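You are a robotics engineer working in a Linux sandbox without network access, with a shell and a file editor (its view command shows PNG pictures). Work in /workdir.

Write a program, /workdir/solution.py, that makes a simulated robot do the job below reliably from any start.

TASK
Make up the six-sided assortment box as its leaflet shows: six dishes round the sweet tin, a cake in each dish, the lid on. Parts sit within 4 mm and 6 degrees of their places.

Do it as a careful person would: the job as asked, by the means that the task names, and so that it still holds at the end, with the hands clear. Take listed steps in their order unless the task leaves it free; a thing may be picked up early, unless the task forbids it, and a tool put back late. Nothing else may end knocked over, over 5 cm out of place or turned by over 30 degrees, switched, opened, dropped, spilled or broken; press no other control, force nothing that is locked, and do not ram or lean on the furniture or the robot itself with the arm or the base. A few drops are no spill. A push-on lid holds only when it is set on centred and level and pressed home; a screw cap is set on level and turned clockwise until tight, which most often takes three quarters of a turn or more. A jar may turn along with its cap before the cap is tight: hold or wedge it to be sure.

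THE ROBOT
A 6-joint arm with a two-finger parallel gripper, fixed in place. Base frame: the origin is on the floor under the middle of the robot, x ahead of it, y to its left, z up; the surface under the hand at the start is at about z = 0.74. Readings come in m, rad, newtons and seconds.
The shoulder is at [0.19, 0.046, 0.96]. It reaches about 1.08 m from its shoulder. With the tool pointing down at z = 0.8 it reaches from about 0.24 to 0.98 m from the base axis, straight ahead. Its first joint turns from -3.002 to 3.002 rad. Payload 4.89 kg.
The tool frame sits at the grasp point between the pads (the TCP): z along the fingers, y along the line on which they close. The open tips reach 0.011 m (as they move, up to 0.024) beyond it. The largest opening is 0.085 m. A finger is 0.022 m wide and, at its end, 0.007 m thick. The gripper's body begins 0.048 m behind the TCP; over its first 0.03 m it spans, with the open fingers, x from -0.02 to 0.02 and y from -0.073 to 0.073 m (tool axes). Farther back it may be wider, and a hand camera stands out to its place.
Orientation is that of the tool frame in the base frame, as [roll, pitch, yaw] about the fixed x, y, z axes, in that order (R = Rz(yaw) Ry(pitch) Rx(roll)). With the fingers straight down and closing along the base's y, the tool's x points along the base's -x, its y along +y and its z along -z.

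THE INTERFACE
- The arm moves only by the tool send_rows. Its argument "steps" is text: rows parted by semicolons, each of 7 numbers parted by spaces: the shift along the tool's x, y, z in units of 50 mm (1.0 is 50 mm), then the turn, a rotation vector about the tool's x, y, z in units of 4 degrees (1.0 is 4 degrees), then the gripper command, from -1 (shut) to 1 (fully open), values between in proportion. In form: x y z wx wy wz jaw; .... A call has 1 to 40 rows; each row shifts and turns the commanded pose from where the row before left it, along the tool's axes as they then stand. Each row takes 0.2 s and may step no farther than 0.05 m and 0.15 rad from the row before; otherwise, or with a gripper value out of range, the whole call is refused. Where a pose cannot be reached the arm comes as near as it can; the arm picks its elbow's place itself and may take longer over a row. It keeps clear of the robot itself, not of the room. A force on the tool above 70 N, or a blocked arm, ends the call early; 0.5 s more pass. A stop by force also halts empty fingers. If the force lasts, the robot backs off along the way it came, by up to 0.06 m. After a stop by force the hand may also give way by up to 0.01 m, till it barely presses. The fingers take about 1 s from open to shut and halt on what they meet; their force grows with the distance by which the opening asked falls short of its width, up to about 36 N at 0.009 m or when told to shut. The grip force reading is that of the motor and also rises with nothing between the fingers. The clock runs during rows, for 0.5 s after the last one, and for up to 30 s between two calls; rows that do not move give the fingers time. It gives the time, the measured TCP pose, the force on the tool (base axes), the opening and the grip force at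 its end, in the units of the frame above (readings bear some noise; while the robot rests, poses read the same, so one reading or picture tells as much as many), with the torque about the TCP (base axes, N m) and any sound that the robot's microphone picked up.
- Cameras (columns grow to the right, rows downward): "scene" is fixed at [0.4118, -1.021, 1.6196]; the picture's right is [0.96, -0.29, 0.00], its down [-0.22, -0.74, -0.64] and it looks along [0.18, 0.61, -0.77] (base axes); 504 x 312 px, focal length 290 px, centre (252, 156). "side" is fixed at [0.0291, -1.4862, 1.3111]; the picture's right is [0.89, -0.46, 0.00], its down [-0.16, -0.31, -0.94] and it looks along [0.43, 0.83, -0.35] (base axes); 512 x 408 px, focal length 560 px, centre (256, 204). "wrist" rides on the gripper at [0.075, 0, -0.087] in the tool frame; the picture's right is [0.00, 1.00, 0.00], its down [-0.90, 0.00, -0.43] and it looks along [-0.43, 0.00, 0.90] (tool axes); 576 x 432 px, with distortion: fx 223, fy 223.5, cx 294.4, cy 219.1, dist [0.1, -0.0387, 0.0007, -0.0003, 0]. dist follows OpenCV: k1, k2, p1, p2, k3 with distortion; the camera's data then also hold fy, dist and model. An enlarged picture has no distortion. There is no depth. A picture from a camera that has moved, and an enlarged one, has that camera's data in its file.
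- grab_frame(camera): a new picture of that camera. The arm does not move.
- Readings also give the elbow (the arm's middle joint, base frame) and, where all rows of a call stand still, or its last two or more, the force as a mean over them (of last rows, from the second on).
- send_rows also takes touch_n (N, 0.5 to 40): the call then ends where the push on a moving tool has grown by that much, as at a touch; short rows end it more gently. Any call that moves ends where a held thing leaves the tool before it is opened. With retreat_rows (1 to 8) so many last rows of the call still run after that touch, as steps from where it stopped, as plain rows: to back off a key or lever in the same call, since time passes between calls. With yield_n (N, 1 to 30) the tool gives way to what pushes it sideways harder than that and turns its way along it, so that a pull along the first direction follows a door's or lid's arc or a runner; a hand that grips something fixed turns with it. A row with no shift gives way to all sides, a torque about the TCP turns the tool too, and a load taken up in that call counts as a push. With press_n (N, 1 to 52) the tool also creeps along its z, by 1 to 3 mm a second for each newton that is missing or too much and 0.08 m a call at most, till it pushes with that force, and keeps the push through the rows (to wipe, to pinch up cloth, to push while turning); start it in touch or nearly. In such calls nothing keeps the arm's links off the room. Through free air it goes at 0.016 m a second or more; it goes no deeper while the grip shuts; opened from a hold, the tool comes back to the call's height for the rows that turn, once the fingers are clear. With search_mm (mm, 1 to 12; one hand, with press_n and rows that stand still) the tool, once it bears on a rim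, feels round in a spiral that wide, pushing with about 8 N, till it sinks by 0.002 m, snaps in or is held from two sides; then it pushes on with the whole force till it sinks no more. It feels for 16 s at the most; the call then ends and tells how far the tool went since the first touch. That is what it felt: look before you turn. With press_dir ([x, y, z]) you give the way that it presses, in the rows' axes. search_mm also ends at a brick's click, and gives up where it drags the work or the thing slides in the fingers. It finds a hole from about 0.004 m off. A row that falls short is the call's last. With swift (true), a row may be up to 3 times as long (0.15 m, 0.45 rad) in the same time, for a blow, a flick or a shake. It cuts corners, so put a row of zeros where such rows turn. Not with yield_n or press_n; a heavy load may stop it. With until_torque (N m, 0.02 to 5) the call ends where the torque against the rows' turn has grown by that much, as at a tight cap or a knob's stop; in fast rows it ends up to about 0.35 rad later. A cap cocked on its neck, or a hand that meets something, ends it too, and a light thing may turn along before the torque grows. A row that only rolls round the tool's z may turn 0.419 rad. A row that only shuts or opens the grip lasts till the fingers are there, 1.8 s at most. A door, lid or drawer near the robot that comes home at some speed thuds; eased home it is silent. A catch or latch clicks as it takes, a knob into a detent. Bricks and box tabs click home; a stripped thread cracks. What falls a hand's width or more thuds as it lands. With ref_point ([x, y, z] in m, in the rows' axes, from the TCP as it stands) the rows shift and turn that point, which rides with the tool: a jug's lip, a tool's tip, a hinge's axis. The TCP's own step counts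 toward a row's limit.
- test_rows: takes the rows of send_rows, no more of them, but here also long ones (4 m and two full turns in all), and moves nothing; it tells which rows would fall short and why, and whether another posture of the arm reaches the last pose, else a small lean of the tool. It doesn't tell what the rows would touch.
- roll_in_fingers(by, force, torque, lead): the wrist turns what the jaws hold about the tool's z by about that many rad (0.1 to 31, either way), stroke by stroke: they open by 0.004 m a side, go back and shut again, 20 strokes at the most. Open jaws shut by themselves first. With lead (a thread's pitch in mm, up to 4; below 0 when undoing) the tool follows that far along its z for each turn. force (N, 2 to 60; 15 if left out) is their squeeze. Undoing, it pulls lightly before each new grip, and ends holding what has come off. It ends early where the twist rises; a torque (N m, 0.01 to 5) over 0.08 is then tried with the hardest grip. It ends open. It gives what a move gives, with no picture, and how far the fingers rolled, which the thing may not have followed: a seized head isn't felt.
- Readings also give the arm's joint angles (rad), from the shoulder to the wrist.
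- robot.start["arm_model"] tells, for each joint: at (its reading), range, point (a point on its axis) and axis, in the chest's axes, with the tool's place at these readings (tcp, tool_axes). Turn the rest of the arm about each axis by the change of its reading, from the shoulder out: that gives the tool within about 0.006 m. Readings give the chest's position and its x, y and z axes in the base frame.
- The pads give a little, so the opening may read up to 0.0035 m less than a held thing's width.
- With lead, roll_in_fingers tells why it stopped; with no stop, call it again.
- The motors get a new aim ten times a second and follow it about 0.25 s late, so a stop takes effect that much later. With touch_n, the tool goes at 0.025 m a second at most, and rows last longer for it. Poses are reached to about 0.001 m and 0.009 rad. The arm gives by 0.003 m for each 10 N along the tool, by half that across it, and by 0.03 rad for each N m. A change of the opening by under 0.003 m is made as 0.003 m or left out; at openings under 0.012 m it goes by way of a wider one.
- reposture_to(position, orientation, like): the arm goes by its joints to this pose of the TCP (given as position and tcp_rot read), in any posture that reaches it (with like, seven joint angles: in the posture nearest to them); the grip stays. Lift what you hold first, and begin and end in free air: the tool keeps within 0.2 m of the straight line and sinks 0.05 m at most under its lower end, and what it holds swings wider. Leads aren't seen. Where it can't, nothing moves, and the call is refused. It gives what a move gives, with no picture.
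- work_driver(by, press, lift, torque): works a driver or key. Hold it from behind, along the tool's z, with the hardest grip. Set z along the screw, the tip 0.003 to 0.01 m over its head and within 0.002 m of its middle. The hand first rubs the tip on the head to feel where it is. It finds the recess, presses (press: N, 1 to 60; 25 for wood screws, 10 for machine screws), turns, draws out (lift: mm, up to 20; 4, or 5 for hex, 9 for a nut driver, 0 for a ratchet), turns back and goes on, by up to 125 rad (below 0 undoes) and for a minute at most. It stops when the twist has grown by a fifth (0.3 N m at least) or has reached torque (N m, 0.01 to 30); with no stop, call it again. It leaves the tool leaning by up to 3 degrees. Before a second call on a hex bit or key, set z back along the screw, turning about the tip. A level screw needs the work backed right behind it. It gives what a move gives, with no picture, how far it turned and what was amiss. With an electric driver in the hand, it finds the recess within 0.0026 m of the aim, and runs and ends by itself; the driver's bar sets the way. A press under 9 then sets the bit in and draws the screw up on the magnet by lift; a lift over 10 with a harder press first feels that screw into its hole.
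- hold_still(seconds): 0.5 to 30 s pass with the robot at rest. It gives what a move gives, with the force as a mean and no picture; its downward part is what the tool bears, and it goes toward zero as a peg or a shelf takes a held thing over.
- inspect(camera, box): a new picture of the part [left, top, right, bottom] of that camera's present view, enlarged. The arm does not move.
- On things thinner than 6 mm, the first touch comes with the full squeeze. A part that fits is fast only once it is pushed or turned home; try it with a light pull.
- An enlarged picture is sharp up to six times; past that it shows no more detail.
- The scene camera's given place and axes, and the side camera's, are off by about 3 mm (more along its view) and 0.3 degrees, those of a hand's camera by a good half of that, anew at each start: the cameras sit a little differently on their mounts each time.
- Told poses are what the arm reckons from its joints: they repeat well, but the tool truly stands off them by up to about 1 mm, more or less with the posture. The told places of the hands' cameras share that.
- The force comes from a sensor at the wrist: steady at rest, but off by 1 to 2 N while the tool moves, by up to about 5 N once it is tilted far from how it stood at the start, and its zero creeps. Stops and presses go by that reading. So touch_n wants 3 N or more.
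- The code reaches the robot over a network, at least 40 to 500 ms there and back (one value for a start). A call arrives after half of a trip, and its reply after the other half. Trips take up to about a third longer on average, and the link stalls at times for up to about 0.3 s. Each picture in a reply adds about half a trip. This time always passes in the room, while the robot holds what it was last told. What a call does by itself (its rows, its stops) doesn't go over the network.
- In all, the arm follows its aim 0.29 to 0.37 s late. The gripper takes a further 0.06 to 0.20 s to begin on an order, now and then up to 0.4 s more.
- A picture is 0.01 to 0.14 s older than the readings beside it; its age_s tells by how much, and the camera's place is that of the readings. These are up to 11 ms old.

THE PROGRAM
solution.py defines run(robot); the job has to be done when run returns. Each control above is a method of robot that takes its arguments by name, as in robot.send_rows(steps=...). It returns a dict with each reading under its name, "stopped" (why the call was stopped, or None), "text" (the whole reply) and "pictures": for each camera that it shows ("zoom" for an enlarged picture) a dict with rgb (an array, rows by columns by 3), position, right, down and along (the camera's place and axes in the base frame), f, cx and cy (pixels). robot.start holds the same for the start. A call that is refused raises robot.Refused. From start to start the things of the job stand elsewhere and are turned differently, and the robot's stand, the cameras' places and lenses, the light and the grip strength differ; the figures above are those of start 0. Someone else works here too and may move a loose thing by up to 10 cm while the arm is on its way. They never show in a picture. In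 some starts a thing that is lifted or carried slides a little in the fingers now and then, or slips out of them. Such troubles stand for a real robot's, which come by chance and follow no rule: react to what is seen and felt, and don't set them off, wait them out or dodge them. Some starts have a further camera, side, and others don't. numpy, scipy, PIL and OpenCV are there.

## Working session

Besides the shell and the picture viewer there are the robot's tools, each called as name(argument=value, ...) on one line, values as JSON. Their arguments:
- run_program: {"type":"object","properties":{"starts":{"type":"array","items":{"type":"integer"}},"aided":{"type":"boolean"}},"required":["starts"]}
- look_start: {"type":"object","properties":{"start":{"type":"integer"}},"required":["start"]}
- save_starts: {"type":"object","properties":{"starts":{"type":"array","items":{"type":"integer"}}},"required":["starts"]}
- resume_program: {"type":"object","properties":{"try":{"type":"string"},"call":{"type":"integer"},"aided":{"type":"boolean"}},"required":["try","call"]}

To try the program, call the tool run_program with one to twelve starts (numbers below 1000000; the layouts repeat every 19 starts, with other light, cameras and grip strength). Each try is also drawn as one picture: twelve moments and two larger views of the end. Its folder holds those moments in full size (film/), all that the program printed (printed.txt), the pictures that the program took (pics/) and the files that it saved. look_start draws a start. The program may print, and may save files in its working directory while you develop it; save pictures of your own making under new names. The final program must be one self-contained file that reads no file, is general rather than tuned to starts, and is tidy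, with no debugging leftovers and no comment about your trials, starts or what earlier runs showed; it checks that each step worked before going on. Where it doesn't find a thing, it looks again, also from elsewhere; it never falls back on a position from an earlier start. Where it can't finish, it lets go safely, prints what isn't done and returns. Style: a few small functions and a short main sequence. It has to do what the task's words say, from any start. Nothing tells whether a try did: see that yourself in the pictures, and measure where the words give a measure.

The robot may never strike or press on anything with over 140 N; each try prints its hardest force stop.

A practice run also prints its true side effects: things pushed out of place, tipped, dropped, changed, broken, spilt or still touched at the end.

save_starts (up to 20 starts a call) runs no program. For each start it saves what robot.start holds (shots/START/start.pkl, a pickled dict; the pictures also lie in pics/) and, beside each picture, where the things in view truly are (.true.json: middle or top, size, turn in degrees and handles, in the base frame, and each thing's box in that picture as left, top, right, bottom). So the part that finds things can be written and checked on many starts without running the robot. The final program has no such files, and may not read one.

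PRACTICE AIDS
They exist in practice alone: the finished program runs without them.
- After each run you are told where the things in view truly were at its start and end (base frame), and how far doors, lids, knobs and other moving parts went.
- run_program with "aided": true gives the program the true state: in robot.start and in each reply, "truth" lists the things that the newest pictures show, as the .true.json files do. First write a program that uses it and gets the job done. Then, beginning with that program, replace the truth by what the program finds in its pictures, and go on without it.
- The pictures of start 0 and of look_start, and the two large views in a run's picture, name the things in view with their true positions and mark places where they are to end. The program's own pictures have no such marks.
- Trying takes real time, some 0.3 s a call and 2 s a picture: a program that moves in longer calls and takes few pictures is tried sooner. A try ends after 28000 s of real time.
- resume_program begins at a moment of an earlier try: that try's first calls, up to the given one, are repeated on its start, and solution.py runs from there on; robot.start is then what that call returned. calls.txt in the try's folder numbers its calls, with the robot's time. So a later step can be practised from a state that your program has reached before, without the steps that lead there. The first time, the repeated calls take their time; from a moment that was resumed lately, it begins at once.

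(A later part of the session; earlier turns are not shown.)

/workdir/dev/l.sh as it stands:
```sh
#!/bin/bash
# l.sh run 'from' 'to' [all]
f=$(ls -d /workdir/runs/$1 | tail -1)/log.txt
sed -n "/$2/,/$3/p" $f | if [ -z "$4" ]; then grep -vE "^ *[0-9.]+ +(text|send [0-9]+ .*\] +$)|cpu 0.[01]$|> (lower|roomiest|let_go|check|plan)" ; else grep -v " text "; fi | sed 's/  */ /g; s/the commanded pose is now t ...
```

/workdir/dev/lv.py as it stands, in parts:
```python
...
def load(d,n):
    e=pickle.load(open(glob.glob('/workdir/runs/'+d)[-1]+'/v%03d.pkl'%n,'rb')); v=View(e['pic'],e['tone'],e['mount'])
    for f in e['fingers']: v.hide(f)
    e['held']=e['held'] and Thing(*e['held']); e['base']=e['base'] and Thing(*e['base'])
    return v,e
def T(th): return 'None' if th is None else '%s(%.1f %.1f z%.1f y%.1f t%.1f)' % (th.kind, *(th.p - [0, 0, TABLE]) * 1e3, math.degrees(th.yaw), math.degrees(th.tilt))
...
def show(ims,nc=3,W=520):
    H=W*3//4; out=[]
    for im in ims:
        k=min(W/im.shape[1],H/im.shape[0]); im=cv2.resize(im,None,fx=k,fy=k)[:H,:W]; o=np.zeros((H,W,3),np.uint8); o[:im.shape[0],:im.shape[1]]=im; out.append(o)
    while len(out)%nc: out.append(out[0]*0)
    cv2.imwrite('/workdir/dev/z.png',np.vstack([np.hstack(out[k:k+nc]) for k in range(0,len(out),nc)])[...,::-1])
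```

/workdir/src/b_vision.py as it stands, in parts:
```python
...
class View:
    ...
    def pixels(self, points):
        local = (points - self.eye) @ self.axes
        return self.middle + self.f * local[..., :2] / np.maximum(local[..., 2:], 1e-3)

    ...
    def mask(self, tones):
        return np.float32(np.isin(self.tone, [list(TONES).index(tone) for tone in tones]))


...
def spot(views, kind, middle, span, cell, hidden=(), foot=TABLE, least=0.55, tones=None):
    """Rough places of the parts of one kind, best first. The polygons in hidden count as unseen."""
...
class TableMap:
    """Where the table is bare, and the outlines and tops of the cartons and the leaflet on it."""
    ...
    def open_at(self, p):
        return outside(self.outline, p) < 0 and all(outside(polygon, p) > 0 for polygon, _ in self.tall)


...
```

View /workdir/dev/z.png

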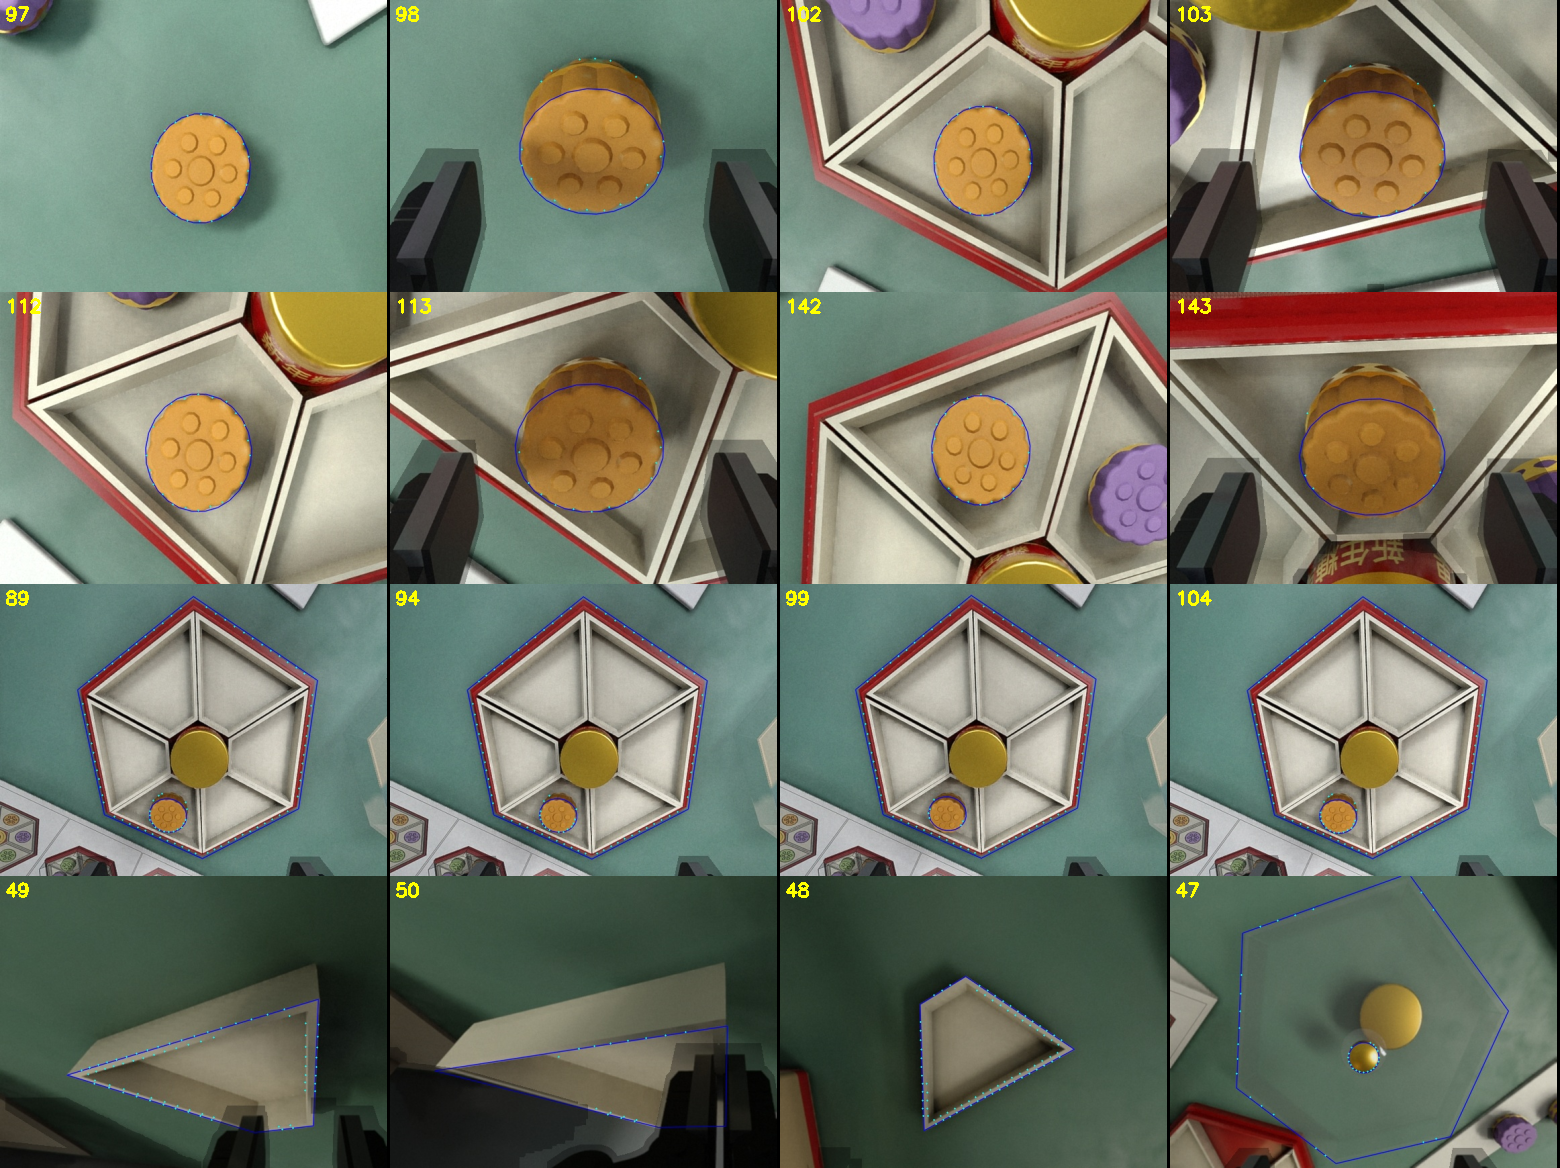

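```bash
cd /workdir && grep -E "loose|examine tin|fit.*tin" runs/015_start24/log.txt | sed 's/ z0.0 y0.0 t0.0//g; s/dish([^)]*)//g; s/lotus([^)]*)//g;s/mung([^)]*)//g;s/taro([^)]*)//g; s/  */ /g' | cut -c1-200 | head -14; echo; for s in 19 22 23 24 25 26; do echo "= $s"; grep -B2 "STOP.*left the tool" runs/015_start$s/log.txt | grep send | sed 's/  */ /g; s/the commanded pose.*//; s/err.*f \[/f [/; s/the held thing left the tool//' | cut -c1-150; done; grep -h " text " runs/015_start19/log.txt | grep -iE "sound|hear|click|thud" | cut -c1-400 | head -5; grep -h -A1 "press_n" runs/015_start*/log.txt | grep text | cut -c1-420
```

```text
 44.5 loose lid(780.3 -185.3 z0.0 y31.8 t0.0) tall [([0.78, -0.52], 0.835), ([0.76, 0.73], 0.835), ([1.03, 0.11], 1.01)]
 148.4 loose lid(780.2 -185.0 z0.0 y29.4 t0.0) tall [([0.76, -0.52], 0.835), ([0.76, 0.73], 0.835), ([1.05, 0.13], 1.01)]
 241.2 loose lid(780.2 -185.2 z0.0 y29.5 t0.0) tall [([0.76, -0.52], 0.835), ([0.76, 0.73], 0.835), ([1.03, 0.11], 1.01)]
 361.0 loose lid(780.0 -184.8 z0.0 y29.6 t0.0) tall [([0.8, -0.52], 0.835), ([0.76, 0.73], 0.835), ([1.05, 0.14], 1.01)]
 411.8 loose lid(780.2 -184.8 z0.0 y29.5 t0.0) tall [([0.8, -0.51], 0.835), ([0.76, 0.73], 0.835), ([1.03, 0.11], 1.01)]
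 471.8 loose lid(780.3 -185.0 z0.0 y29.2 t0.0) tall [([0.78, -0.53], 0.835), ([0.76, 0.73], 0.835), ([1.05, 0.13], 1.01)]
 498.7 loose lid(780.4 -185.5 z0.0 y29.2 t0.0) tall [([0.78, -0.52], 0.835), ([0.76, 0.72], 0.835), ([1.07, 0.1], 1.01)]
 523.6 loose lid(780.4 -184.7 z0.0 y29.8 t0.0) tall [([0.8, -0.52], 0.835), ([0.77, 0.74], 0.835), ([1.06, 0.12], 1.01)]
 549.9 loose lid(780.6 -184.7 z0.0 y29.5 t0.0) tall [([0.76, -0.53], 0.835), ([0.76, 0.73], 0.835), ([1.05, 0.13], 1.01)]
 575.0 loose lid(780.3 -184.7 z0.0 y29.4 t0.0) tall [([0.76, -0.52], 0.835), ([0.76, 0.73], 0.835), ([1.03, 0.11], 1.01)]
 601.9 loose lid(780.2 -185.1 z0.0 y28.9 t0.0) tall [([0.78, -0.52], 0.835), ([0.76, 0.72], 0.835), ([1.07, 0.12], 1.01)]
 626.8 loose lid(780.3 -184.8 z0.0 y29.4 t0.0) tall [([0.81, -0.51], 0.835), ([0.77, 0.74], 0.835), ([1.06, 0.12], 1.01)]
 653.2 loose lid(780.5 -184.8 z0.0 y29.5 t0.0) tall [([0.76, -0.53], 0.835), ([0.76, 0.73], 0.835), ([1.05, 0.13], 1.01)]
 677.7 loose lid(780.5 -184.6 z0.0 y29.6 t0.0) tall [([0.76, -0.52], 0.835), ([0.76, 0.73], 0.835), ([1.03, 0.11], 1.01)]

= 19
 73.2 send 20 [841 -384 z66.2 h1.50 l0.00 r-0.14] gap 0/0.0 F35.1 f [0. 0.3 0.3] STOP stopped in row 20: ; 
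 181.4 send 20 [841 -384 z66.2 h1.50 l0.00 r-0.13] gap 0/0.0 F34.1 f [-0.4 -0.2 0.2] STOP stopped in row 18: ; 
 542.4 send 7 [478 -481 z40.9 h-1.57 l0.00 r-0.00] gap 60/60.0 F0.0 f [0.4 0. 0. ] {'touch_n': 4.0} 
 544.7 send 1 [478 -481 z40.9 h-1.57 l0.00 r-0.00] gap 37/42.4 F1.5 f [ 0.4 -0.1 -0.2] STOP stopped in row 1: ; 
 632.6 send 7 [530 -761 z40.7 h0.52 l0.00 r0.00] gap 60/60.4 F0.0 f [ 0.6 0.3 -0.3] {'touch_n': 4.0} 
 634.7 send 1 [530 -761 z40.7 h0.52 l0.00 r0.00] gap 37/40.4 F3.0 f [ 0.9 -0.3 0.6] STOP stopped in row 1: ; 
= 22
 62.6 send 1 [544 88 z30.8 h0.46 l0.00 r0.12] gap 0/2.7 F32.5 f [0.1 0.6 1.9] 
 63.7 send 1 [544 88 z30.8 h0.46 l0.00 r0.12] gap 0/2.7 F32.7 f [0. 0.6 2. ] 
 65.5 send 5 [544 88 z75.8 h0.46 l0.00 r0.12] gap 0/0.0 F30.6 f [ 0.6 1.2 -0.2] STOP stopped in row 5: ; 
= 23
 138.9 send 1 [746 191 z30.8 h-1.60 l0.00 r0.12] gap 0/2.7 F36.7 f [-0.2 0.1 0.4] 
 140.1 send 1 [746 191 z30.8 h-1.60 l0.00 r0.12] gap 0/2.7 F36.6 f [-0.2 0.2 0.6] 
 141.8 send 5 [746 191 z75.8 h-1.60 l0.00 r0.12] gap 0/0.0 F33.5 f [-0.7 0.3 -0.4] STOP stopped in row 5: ; 
 548.1 send 7 [896 -49 z49.4 h0.52 l0.00 r0.00] gap 60/60.5 F0.1 f [-0.3 0.8 0.7] {'touch_n': 4.0} 
 551.0 send 1 [896 -49 z49.4 h0.52 l0.00 r0.00] gap 37/37.7 F11.8 f [-0.8 0.7 0.5] 
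 552.1 send 1 [896 -49 z49.4 h0.52 l0.00 r0.00] gap 37/39.4 F9.0 f [-0.6 0.8 0.9] STOP stopped in row 1: ; 
 679.5 send 6 [896 -49 z48.3 h0.52 l0.00 r-0.00] gap 60/60.5 F0.0 f [-0.3 0.2 0.4] {'touch_n': 4.0} 
 682.1 send 1 [896 -49 z48.3 h0.52 l0.00 r-0.00] gap 37/39.1 F7.5 f [0. 0.7 0.1] STOP stopped in row 1: ; 
 745.5 send 6 [896 -50 z48.4 h0.52 l0.00 r0.00] gap 60/60.5 F0.1 f [-0.7 0.1 0.5] {'touch_n': 4.0} 
 747.8 send 1 [896 -50 z48.4 h0.52 l0.00 r0.00] gap 37/38.1 F2.8 f [-0.3 -0.2 1.7] STOP stopped in row 1: ; 
 777.6 send 6 [896 -48 z48.4 h0.52 l0.00 r-0.00] gap 60/60.5 F0.1 f [-0.4 0.7 1.1] {'touch_n': 4.0} 
 780.3 send 1 [896 -48 z48.4 h0.52 l0.00 r-0.00] gap 37/39.1 F6.8 f [-0.4 0.7 0.4] STOP stopped in row 1: ; 
= 24
 115.3 send 1 [728 329 z30.8 h-1.28 l0.00 r-0.12] gap 0/2.9 F26.3 f [ 0.6 -0.2 0.9] 
 116.2 send 1 [728 329 z30.8 h-1.28 l0.00 r-0.12] gap 0/2.9 F25.9 f [ 0.9 -0.6 1.7] 
 117.5 send 5 [728 329 z75.8 h-1.28 l0.00 r-0.12] gap 0/0.0 F22.5 f [0.7 0.3 0. ] STOP stopped in row 5: ; 
 378.3 send 1 [957 452 z33.8 h0.78 l0.48 r-0.12] gap 0/3.2 F25.6 f [-0.4 -1. 0.9] 
 379.1 send 1 [957 452 z33.8 h0.78 l0.48 r-0.12] gap 0/2.9 F25.7 f [-0.4 -1.1 1.1] 
 381.1 send 5 [957 452 z78.8 h0.78 l0.48 r-0.12] gap 0/0.0 F22.5 f [-0.5 -1.2 0.1] STOP stopped in row 5: ; 
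= 25
 326.6 send 20 [755 -354 z67.1 h-0.48 l0.00 r-0.13] gap 0/0.0 F22.3 f [0.8 0.5 0. ] STOP stopped in row 9: ; 
 489.2 send 6 [587 -364 z46.6 h-0.79 l0.00 r0.00] gap 60/60.5 F0.1 f [0.6 0. 0.7] {'touch_n': 4.0} 
 490.8 send 1 [587 -364 z46.6 h-0.79 l0.00 r0.00] gap 37/34.7 F18.7 f [0.4 0.2 4.1] 
 492.8 send 1 [587 -364 z46.6 h-0.79 l0.00 r0.00] gap 37/46.8 F0.7 f [0.1 0.2 0.5] STOP stopped in row 1: ; 
 556.3 send 7 [491 -319 z41.1 h-1.31 l0.00 r0.00] gap 60/60.5 F0.0 f [0.7 0.2 0.1] {'touch_n': 4.0} 
 558.6 send 1 [491 -319 z41.1 h-1.31 l0.00 r0.00] gap 37/39.1 F5.6 f [ 0.9 -0.4 0.2] STOP stopped in row 1: ; 
 590.3 send 7 [483 -751 z40.6 h-2.09 l0.00 r0.00] gap 60/60.5 F0.1 f [0.2 0. 0.5] {'touch_n': 4.0} 
 591.9 send 1 [483 -751 z40.6 h-2.09 l0.00 r0.00] gap 37/35.7 F20.2 f [-0.1 0.9 3. ] 
 592.7 send 1 [483 -751 z40.6 h-2.09 l0.00 r0.00] gap 37/40.3 F7.0 f [-0.5 0.4 1.1] STOP stopped in row 1: ; 
 594.0 send 1 [484 -751 z40.9 h-2.09 l-0.00 r-0.00] gap 37/41.2 F1.3 f [-0.3 0.1 0.5] STOP stopped in row 1: ; 
 595.4 send 1 [484 -751 z41.2 h-2.09 l-0.00 r-0.00] gap 37/40.0 F7.1 f [-0.3 0.4 0.7] STOP stopped in row 1: ; 
 627.4 send 6 [696 -333 z48.4 h-3.40 l0.00 r0.00] gap 60/60.5 F0.1 f [0.7 0.3 0.5] {'touch_n': 4.0} 
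 629.7 send 1 [696 -333 z48.4 h-3.40 l0.00 r0.00] gap 37/39.1 F1.4 f [0.5 0.3 0.5] STOP stopped in row 1: ; 
 631.0 send 1 [696 -334 z48.6 h-3.41 l-0.00 r-0.00] gap 37/39.7 F4.1 f [ 0.6 -0.1 0.5] STOP stopped in row 1: ; 
 660.0 send 6 [695 -333 z47.9 h-2.36 l0.00 r0.00] gap 60/60.5 F0.0 f [ 0.6 -0.5 0.5] {'touch_n': 4.0} 
 662.4 send 1 [695 -333 z47.9 h-2.36 l0.00 r0.00] gap 37/38.4 F1.9 f [0.6 0.2 0.1] STOP stopped in row 1: ; 
 663.5 send 1 [695 -332 z47.8 h-2.36 l-0.00 r-0.00] gap 37/39.1 F4.9 f [0.5 0.6 0.8] STOP stopped in row 1: ; 
= 26
 122.2 send 1 [282 500 z30.8 h1.21 l0.00 r0.12] gap 0/2.8 F20.9 f [0.1 0.1 0.6] 
 123.2 send 1 [282 500 z30.8 h1.21 l0.00 r0.12] gap 0/2.8 F21.1 f [0.2 0.2 0.9] 
 125.0 send 5 [282 500 z75.8 h1.21 l0.00 r0.12] gap 0/0.0 F21.0 f [ 0.2 0.3 -0.2] STOP stopped in row 5: ; 
 201.1 send 1 [286 496 z30.8 h1.13 l0.00 r0.12] gap 0/3.2 F21.0 f [0.7 0.9 0.8] 
 202.1 send 1 [286 496 z30.8 h1.13 l0.00 r0.12] gap 0/3.2 F20.9 f [0.5 1. 1.2] 
 203.9 send 5 [286 496 z75.8 h1.13 l0.00 r0.12] gap 0/0.0 F18.6 f [ 0.4 0.7 -0.2] STOP stopped in row 5: ; 
 409.4 send 1 [547 587 z30.8 h2.33 l0.00 r-0.12] gap 0/2.8 F20.8 f [0. 1.5 1.1] 
 410.4 send 1 [547 587 z30.8 h2.33 l0.00 r-0.12] gap 0/2.8 F21.0 f [0. 1.5 1.5] 
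 412.0 send 5 [547 587 z75.8 h2.33 l0.00 r-0.12] gap 0/0.0 F18.8 f [ 0.1 1.2 -0.4] STOP stopped in row 5: ; 
 718.4    text ft_force: [-6.1, 4.4, 27.9] | mean force: [-4.83, 3.57, 23.12] | torque: [0.12, 0.28, -0.03]
 608.2    text ft_force: [-5.7, 5.5, 26.8] | mean force: [-3.87, 4.64, 23.09] | torque: [-0.18, 0.15, -0.01]
 548.1    text ft_force: [-7.3, 1.4, 26.9] | mean force: [-6.09, 1.13, 22.56] | torque: [0.05, 0.07, 0.01]
 609.3    text ft_force: [-4.6, 1.6, 26.8] | mean force: [-4.14, 1.22, 21.49] | torque: [0.16, 0.05, 0.01]
 476.1    text ft_force: [-3.3, 5.1, 27.0] | mean force: [-3.88, 3.97, 22.39] | torque: [0.0, 0.06, 0.17]
```

```bash
cd /workdir && grep -E " (59|6[0-5])\.[0-9] s" runs/015_start22/calls.txt; W=170 dev/l.sh 015_start22 ' 5[5-9]\.' ' 66\.' all | head -14;  cat > solution.py <<'EOF'
import numpy as np
def run(robot):
    roll = 0.122
    def go(rows, **k):
        return robot.send_rows(steps='; '.join('0 %.4f %.4f 0 0 0 %.4f' % (dz / 50 * np.sin(roll), -dz / 50 * np.cos(roll), 2 * g / 85 - 1) for dz, g in rows), **k)
    r = robot.start
    from scipy.spatial.transform import Rotation as Ro
    R = Ro.from_euler('xyz', r['tcp_rot']).as_matrix(); roll = np.arcsin(R[2, 1]); z0 = r['position'][2]
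    out = []
    for k in range(16):
        go([(0, 0)] * 2)
        s = ''
        for j in range(9):
            r = go([(5, 0), (0, 0)])
            if r['stopped'] or r['finger_gap'] < 0.001:
                s = 'lost at %.0f' % ((r['position'][2] - z0) * 1e3); break
        else:
            r = go([(0, 0)] * 15)
            s = 'lost in hold' if r['stopped'] else 'ok %.1f' % (r['finger_gap'] * 1e3)
        out.append(s)
        h = (r['position'][2] - z0) * 1e3
        g = 0 if s.startswith('ok') else 26
        go([(0, g)] + [(-h / 9, g)] * 9 + [(0, g)], touch_n=6)
        go([(0, 26)] * 2)
    print(out)
EOF
```

```text
34 60.9 s send_rows
35 62.6 s send_rows
36 63.7 s send_rows
37 65.5 s send_rows
 58.3 send 7 [545 88 z57.3 h0.46 l0.00 r0.12] gap 26/25.5 F0.1 err [-0.1 -0.2 -0.6] [ 0.1 3.4 -1.9] f [0.6 0. 0.5] 
 58.3 fit#15 pick_up dish(527.4 122.1 z0.0 y116.7 t0.0) q0.97 d [-0.1 0.3 0. ] [0. 0. 0.1]
 60.9 send 7 [544 88 z30.8 h0.46 l0.00 r0.12] gap 26/25.5 F0.0 err [-0.2 0.1 0.1] [ 0.1 3.4 -1.9] f [ 0. -0.1 1.4] T 
 62.6 send 1 [544 88 z30.8 h0.46 l0.00 r0.12] gap 0/2.7 F32.5 err [-0.2 0.2 0.3] [ 1.9 4.3 -1.9] f [0.1 0.6 1.9] 
 63.7 send 1 [544 88 z30.8 h0.46 l0.00 r0.12] gap 0/2.7 F32.7 err [-0.2 0.1 0.3] [ 1.9 4.3 -1.9] f [0. 0.6 2. ] 
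 65.5 send 5 [544 88 z75.8 h0.46 l0.00 r0.12] gap 0/0.0 F30.6 err [-0.5 0.2 0.1] [ 1. 3.8 -1.9] f [ 0.6 1.2 -0.2] STOP stopped in row 5: the held thing left the tool;  
 65.5 ! pick_up the move was stopped: stopped in row 5: the held thing left the tool; 
 65.5 > free_hand
 66.6 send 1 [544 88 z75.9 h0.46 l-0.00 r0.12] gap 0/0.0 F30.7 err [0.1 0. 0. ] [-0. -0. 0.] f [0.6 0.9 0. ] 
```

resume_program(try="015_start22", call=34)

```text
start 22: the program ran to its end; ended at 411 s after 202 calls; force stops 0; side effects: none; picture: runs/016_start22/film.png
truly, at the start (base frame, m): assortment box base middle [0.827, -0.025, 0.752], turned -87.0 degrees; wedge dish middle [0.527, 0.121, 0.749], turned 26.0 degrees; wedge dish middle [0.54, 0.262, 0.749], turned 179.0 degrees; wedge dish middle [0.695, 0.196, 0.749], turned 150.0 degrees; wedge dish middle [0.68, 0.395, 0.749], turned -30.0 degrees; wedge dish middle [0.855, 0.226, 0.749], turned -115.0 degrees; wedge dish middle [1.013, 0.332, 0.749], turned -101.0 degrees; lotus cake middle [0.654, 0.007, 0.761], turned 173.0 degrees; mung bean cake middle [0.624, -0.33, 0.761], turned 88.0 degrees; taro cake middle [0.632, -0.172, 0.761], turned -90.0 degrees; lotus cake middle [0.589, -0.461, 0.755], turned 4.0 degrees; mung bean cake middle [0.522, -0.092, 0.755], turned -39.0 degrees; taro cake middle [0.504, -0.18, 0.755], turned -103.0 degrees; round sweet tin middle [0.524, -0.331, 0.762], turned 42.0 degrees; assortment box lid middle [0.83, -0.285, 0.778], turned -60.0 degrees; cake board middle [0.632, -0.21, 0.743], turned -90.0 degrees
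truly, at the end (base frame, m): assortment box base middle [0.827, -0.025, 0.752], turned -87.0 degrees; wedge dish middle [0.527, 0.122, 0.749], turned 27.0 degrees; wedge dish middle [0.54, 0.262, 0.749], turned 179.0 degrees; wedge dish middle [0.695, 0.196, 0.749], turned 150.0 degrees; wedge dish middle [0.68, 0.395, 0.749], turned -30.0 degrees; wedge dish middle [0.855, 0.226, 0.749], turned -115.0 degrees; wedge dish middle [1.013, 0.332, 0.749], turned -101.0 degrees; lotus cake middle [0.654, 0.007, 0.761], turned 173.0 degrees; mung bean cake middle [0.624, -0.33, 0.761], turned 88.0 degrees; taro cake middle [0.632, -0.172, 0.761], turned -90.0 degrees; lotus cake middle [0.589, -0.461, 0.755], turned 4.0 degrees; mung bean cake middle [0.522, -0.092, 0.755], turned -39.0 degrees; taro cake middle [0.504, -0.18, 0.755], turned -103.0 degrees; round sweet tin middle [0.524, -0.331, 0.762], turned 42.0 degrees; assortment box lid middle [0.83, -0.285, 0.778], turned -60.0 degrees; cake board middle [0.632, -0.21, 0.743], turned -90.0 degrees
['lost at 20', 'ok 2.7', 'ok 2.7', 'ok 2.7', 'ok 2.7', 'ok 2.7', 'ok 2.7', 'ok 2.7', 'ok 2.7', 'ok 2.7', 'ok 2.7', 'ok 2.7', 'ok 2.7', 'ok 2.7', 'ok 2.7', 'ok 2.7']
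```

```bash
cd /workdir && cat > dev/t1.py <<'EOF'
exec(open('dev/lv.py').read())
vs=[load('015_start24',n)[0] for n in range(7,13)]
e=load('015_start24',13)[1]
tm=TableMap(vs,e['base'])
print(tm.outline[:,:2].round(2).tolist())
for l in (0.4,0.25,0.1):
    f=spot(vs,'tin',tm.outline.mean(0),0.8,0.003,[e['base'].outline],least=l); print(l,[T(x) for x in f[:6]],[tm.open_at(x.p) for x in f[:6]])
ims=[]
for v in vs:
    px=v.pixels(np.array([0.428,-0.216,0.78])); print(px)
    if 0<px[0]<v.rgb.shape[1] and 0<px[1]<v.rgb.shape[0]:
        x,y=np.int32(px); s=np.s_[max(0,y-50):y+50,max(0,x-60):x+60]
        ims+= [np.uint8(v.rgb[s]), np.uint8(np.dstack([v.mask(('gold',))[s],v.mask(('veiled gold',))[s],v.mask(('lotus',))[s]])*255)]
show(ims,4,300)
EOF
python dev/t1.py
```

```text
[[1.11, 0.75], [0.27, 0.75], [0.24, 0.73], [0.24, -0.5], [0.32, -0.55], [0.47, -0.55], [1.11, -0.55], [1.12, -0.54], [1.12, 0.73]]
0.4 [] []
0.25 ['tin(1162.2 -44.4 z0.0 y0.0 t0.0)', 'tin(436.2 -215.4 z0.0 y0.0 t0.0)'] [np.False_, True]
0.1 ['tin(1162.2 -44.4 z0.0 y0.0 t0.0)', 'tin(436.2 -215.4 z0.0 y0.0 t0.0)', 'tin(790.2 -182.4 z0.0 y0.0 t0.0)', 'tin(595.2 612.6 z0.0 y0.0 t0.0)', 'tin(1276.2 -110.4 z0.0 y0.0 t0.0)', 'tin(448.2 -239.4 z0.0 y0.0 t0.0)'] [np.False_, True, True, False, np.False_, True]
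[426.  197.7]
[441.7 133.8]
[480.6  67.4]
[541.7  -2.7]
[621.4 -63.9]
[707.  -96.4]
```

View /workdir/dev/z.png

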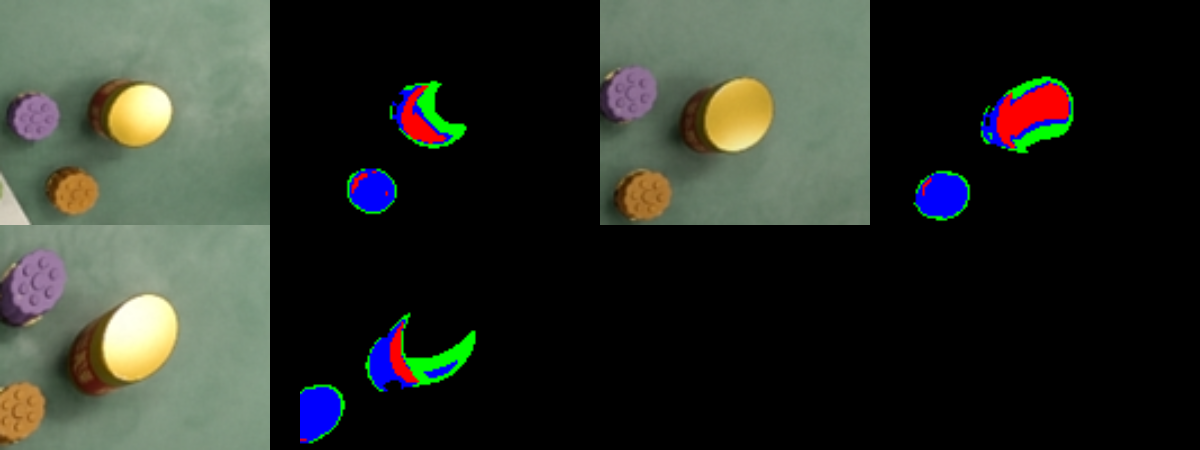

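```bash
cd /workdir && tail -14 runs/015_start28/calls.txt | head -8; tail -22 runs/015_start28/log.txt | cut -c1-170 | head -12; cat > solution.py <<'EOF'
def run(robot):
    j = 2 * 18 / 85 - 1
    def show(tag, r): print(tag, 'z%.1f' % (r['position'][2] * 1e3 - 740), r['ft_force'], r['finger_gap'], r['stopped'], [k for k in r if k not in robot.start], r['text'].split('chest axes')[-1][60:300])
    show('start', robot.start)
    for f in (10, 30, 50):
        show('press%d' % f, robot.send_rows(steps='; '.join(['0 0 0 0 0 0 %f' % j] * 20), press_n=f))
    for k in range(5):
        show('up', robot.send_rows(steps='; '.join(['0 0 -0.1 0 0 0 %f' % j] + ['0 0 0 0 0 0 %f' % j] * 3)))
EOF
```

```text
277 461.6 s send_rows
278 462.5 s send_rows
279 464.5 s send_rows
280 464.6 s inspect
281 468.3 s send_rows
282 468.4 s inspect
283 469.8 s send_rows
284 472.7 s send_rows
 464.5 > seat lid(0.0 0.0 z-728.0 y60.0 t0.0) 13
 468.3    send 14 [867 -204 z124.7 h-2.61 l-0.25 r-0.00] gap 18/26.8 F27.9 err [ 0.1  0.5 -0. ] [-0.   2.7  3.4] f [ 0.8  1.2 -2.5]   
 468.3   fit#82 see_held knob(870.2 -200.7 z42.0 y60.9 t0.2) q0.36 d [-0.3  0.2  0.1] [ 0. -0.  0.]
 468.3   fit#82 see_held lid(870.1 -200.8 z42.0 y61.1 t0.6) q0.50 d [-0.5  0.1 -0. ] [0.1 0.4 0.2]
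 468.3   fit#82 seat base(870.7 -201.0 z0.0 y0.9 t0.0) q0.62 d [ 0.1 -0.   0. ] [0.  0.  0.2]
 469.8    send 2 [867 -204 z122.7 h-2.61 l-0.26 r-0.00] gap 18/26.8 F28.1 err [ 0.2 -0.7  0.1] [-3.8 -1.1  4.1] f [ 0.7  1.  -2.3]   
 469.8 > lower lid(870.7 -201.0 z12.0 y60.9 t0.0) 0.005
 472.7    send 11 [867 -204 z94.7 h-2.61 l-0.26 r-0.00] gap 18/26.8 F27.6 err [-0.7  0.4  0.3] [ 1.6 -0.3 -3.6] f [ 1.   0.9 -1. ] {'touch_n': 4.0}  
 472.7 < lower True cpu 0.0
 476.1    send 10 [867 -204 z94.7 h-2.61 l-0.26 r-0.00] gap 18/26.8 F34.1 err [ 0.1  0.4 -4.8] [  5.2 -14.4  -2.7] f [-3.3  5.1 27. ] {'press_n': 30, 'press_dir': [np.flo
 476.1    text ft_force: [-3.3, 5.1, 27.0] | mean force: [-3.88, 3.97, 22.39] | torque: [0.0, 0.06, 0.17]
 476.1 > let_go
```

resume_program(try="015_start28", call=284)

```text
start 28: the program ran to its end; ended at 495 s after 8 calls; force stops 0; side effects: assortment lid is still touched; picture: runs/017_start28/film.png
truly, at the start (base frame, m): assortment box base middle [0.87, -0.201, 0.752], turned -89.0 degrees; wedge dish middle [0.622, -0.008, 0.749], turned 88.0 degrees; wedge dish middle [0.56, 0.179, 0.749], turned -7.0 degrees; wedge dish middle [0.836, 0.025, 0.749], turned 91.0 degrees; wedge dish middle [0.773, 0.195, 0.749], turned -83.0 degrees; wedge dish middle [0.948, 0.029, 0.749], turned -101.0 degrees; wedge dish middle [0.893, 0.204, 0.749], turned 84.0 degrees; lotus cake middle [0.555, -0.212, 0.755], turned 66.0 degrees; mung bean cake middle [0.648, -0.373, 0.76], turned 8.0 degrees; taro cake middle [0.472, -0.363, 0.755], turned -141.0 degrees; lotus cake middle [0.663, -0.121, 0.755], turned 139.0 degrees; mung bean cake middle [0.569, -0.29, 0.755], turned -10.0 degrees; taro cake middle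 [0.668, -0.63, 0.761], turned 141.0 degrees; round sweet tin middle [0.773, -0.594, 0.762], turned -121.0 degrees; assortment box lid middle [0.88, -0.485, 0.778], turned -60.0 degrees; cake board middle [0.682, -0.41, 0.743], turned -90.0 degrees
truly, at the end (base frame, m): assortment box base middle [0.873, -0.2, 0.752], turned -89.0 degrees; wedge dish middle [0.907, -0.139, 0.754], turned -29.0 degrees; wedge dish middle [0.943, -0.199, 0.754], turned -89.0 degrees; wedge dish middle [0.803, -0.2, 0.754], turned 91.0 degrees; wedge dish middle [0.838, -0.14, 0.754], turned 31.0 degrees; wedge dish middle [0.908, -0.261, 0.754], turned -149.0 degrees; wedge dish middle [0.838, -0.261, 0.754], turned 151.0 degrees; lotus cake middle [0.947, -0.199, 0.764], turned 90.0 degrees; mung bean cake middle [0.835, -0.265, 0.764], turned 31.0 degrees; taro cake middle [0.837, -0.135, 0.764], turned -150.0 degrees; lotus cake middle [0.797, -0.201, 0.764], turned 150.0 degrees; mung bean cake middle [0.91, -0.135, 0.764], turned -29.0 degrees; taro cake middle [0.91, -0.265, 0.764], turned 150.0 degrees; round sweet tin middle [0.872, -0.2, 0.767], turned -124.0 degrees; assortment box lid middle [0.872, -0.2, 0.79], turned -30.0 degrees; assortment box leaflet middle [1.114, -0.2, 0.873], turned -90.0 degrees
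start z95.1 [1.0, 0.9, -1.0] 0.0268 None [] 
press10 z94.6 [-1.3, -0.5, 6.6] 0.0268 None ['mean force'] 
press30 z90.1 [-8.7, 0.4, 27.6] 0.0264 None ['mean force'] 1.0]]
press50 z90.0 [-15.9, 0.3, 45.6] 0.0264 None ['mean force'] , 1.0]]
up z90.0 [-6.8, -1.0, 35.5] 0.0264 None ['mean force'] , 1.0]]
up z89.9 [-2.4, 0.2, 28.5] 0.0264 None ['mean force'] , 1.0]]
up z90.0 [1.6, -0.6, 19.3] 0.0264 None ['mean force'] , 1.0]]
up z90.1 [4.8, 0.3, 8.8] 0.0264 None ['mean force'] , 1.0]]
up z89.8 [3.9, 1.9, 2.9] 0.0264 None ['mean force']
```

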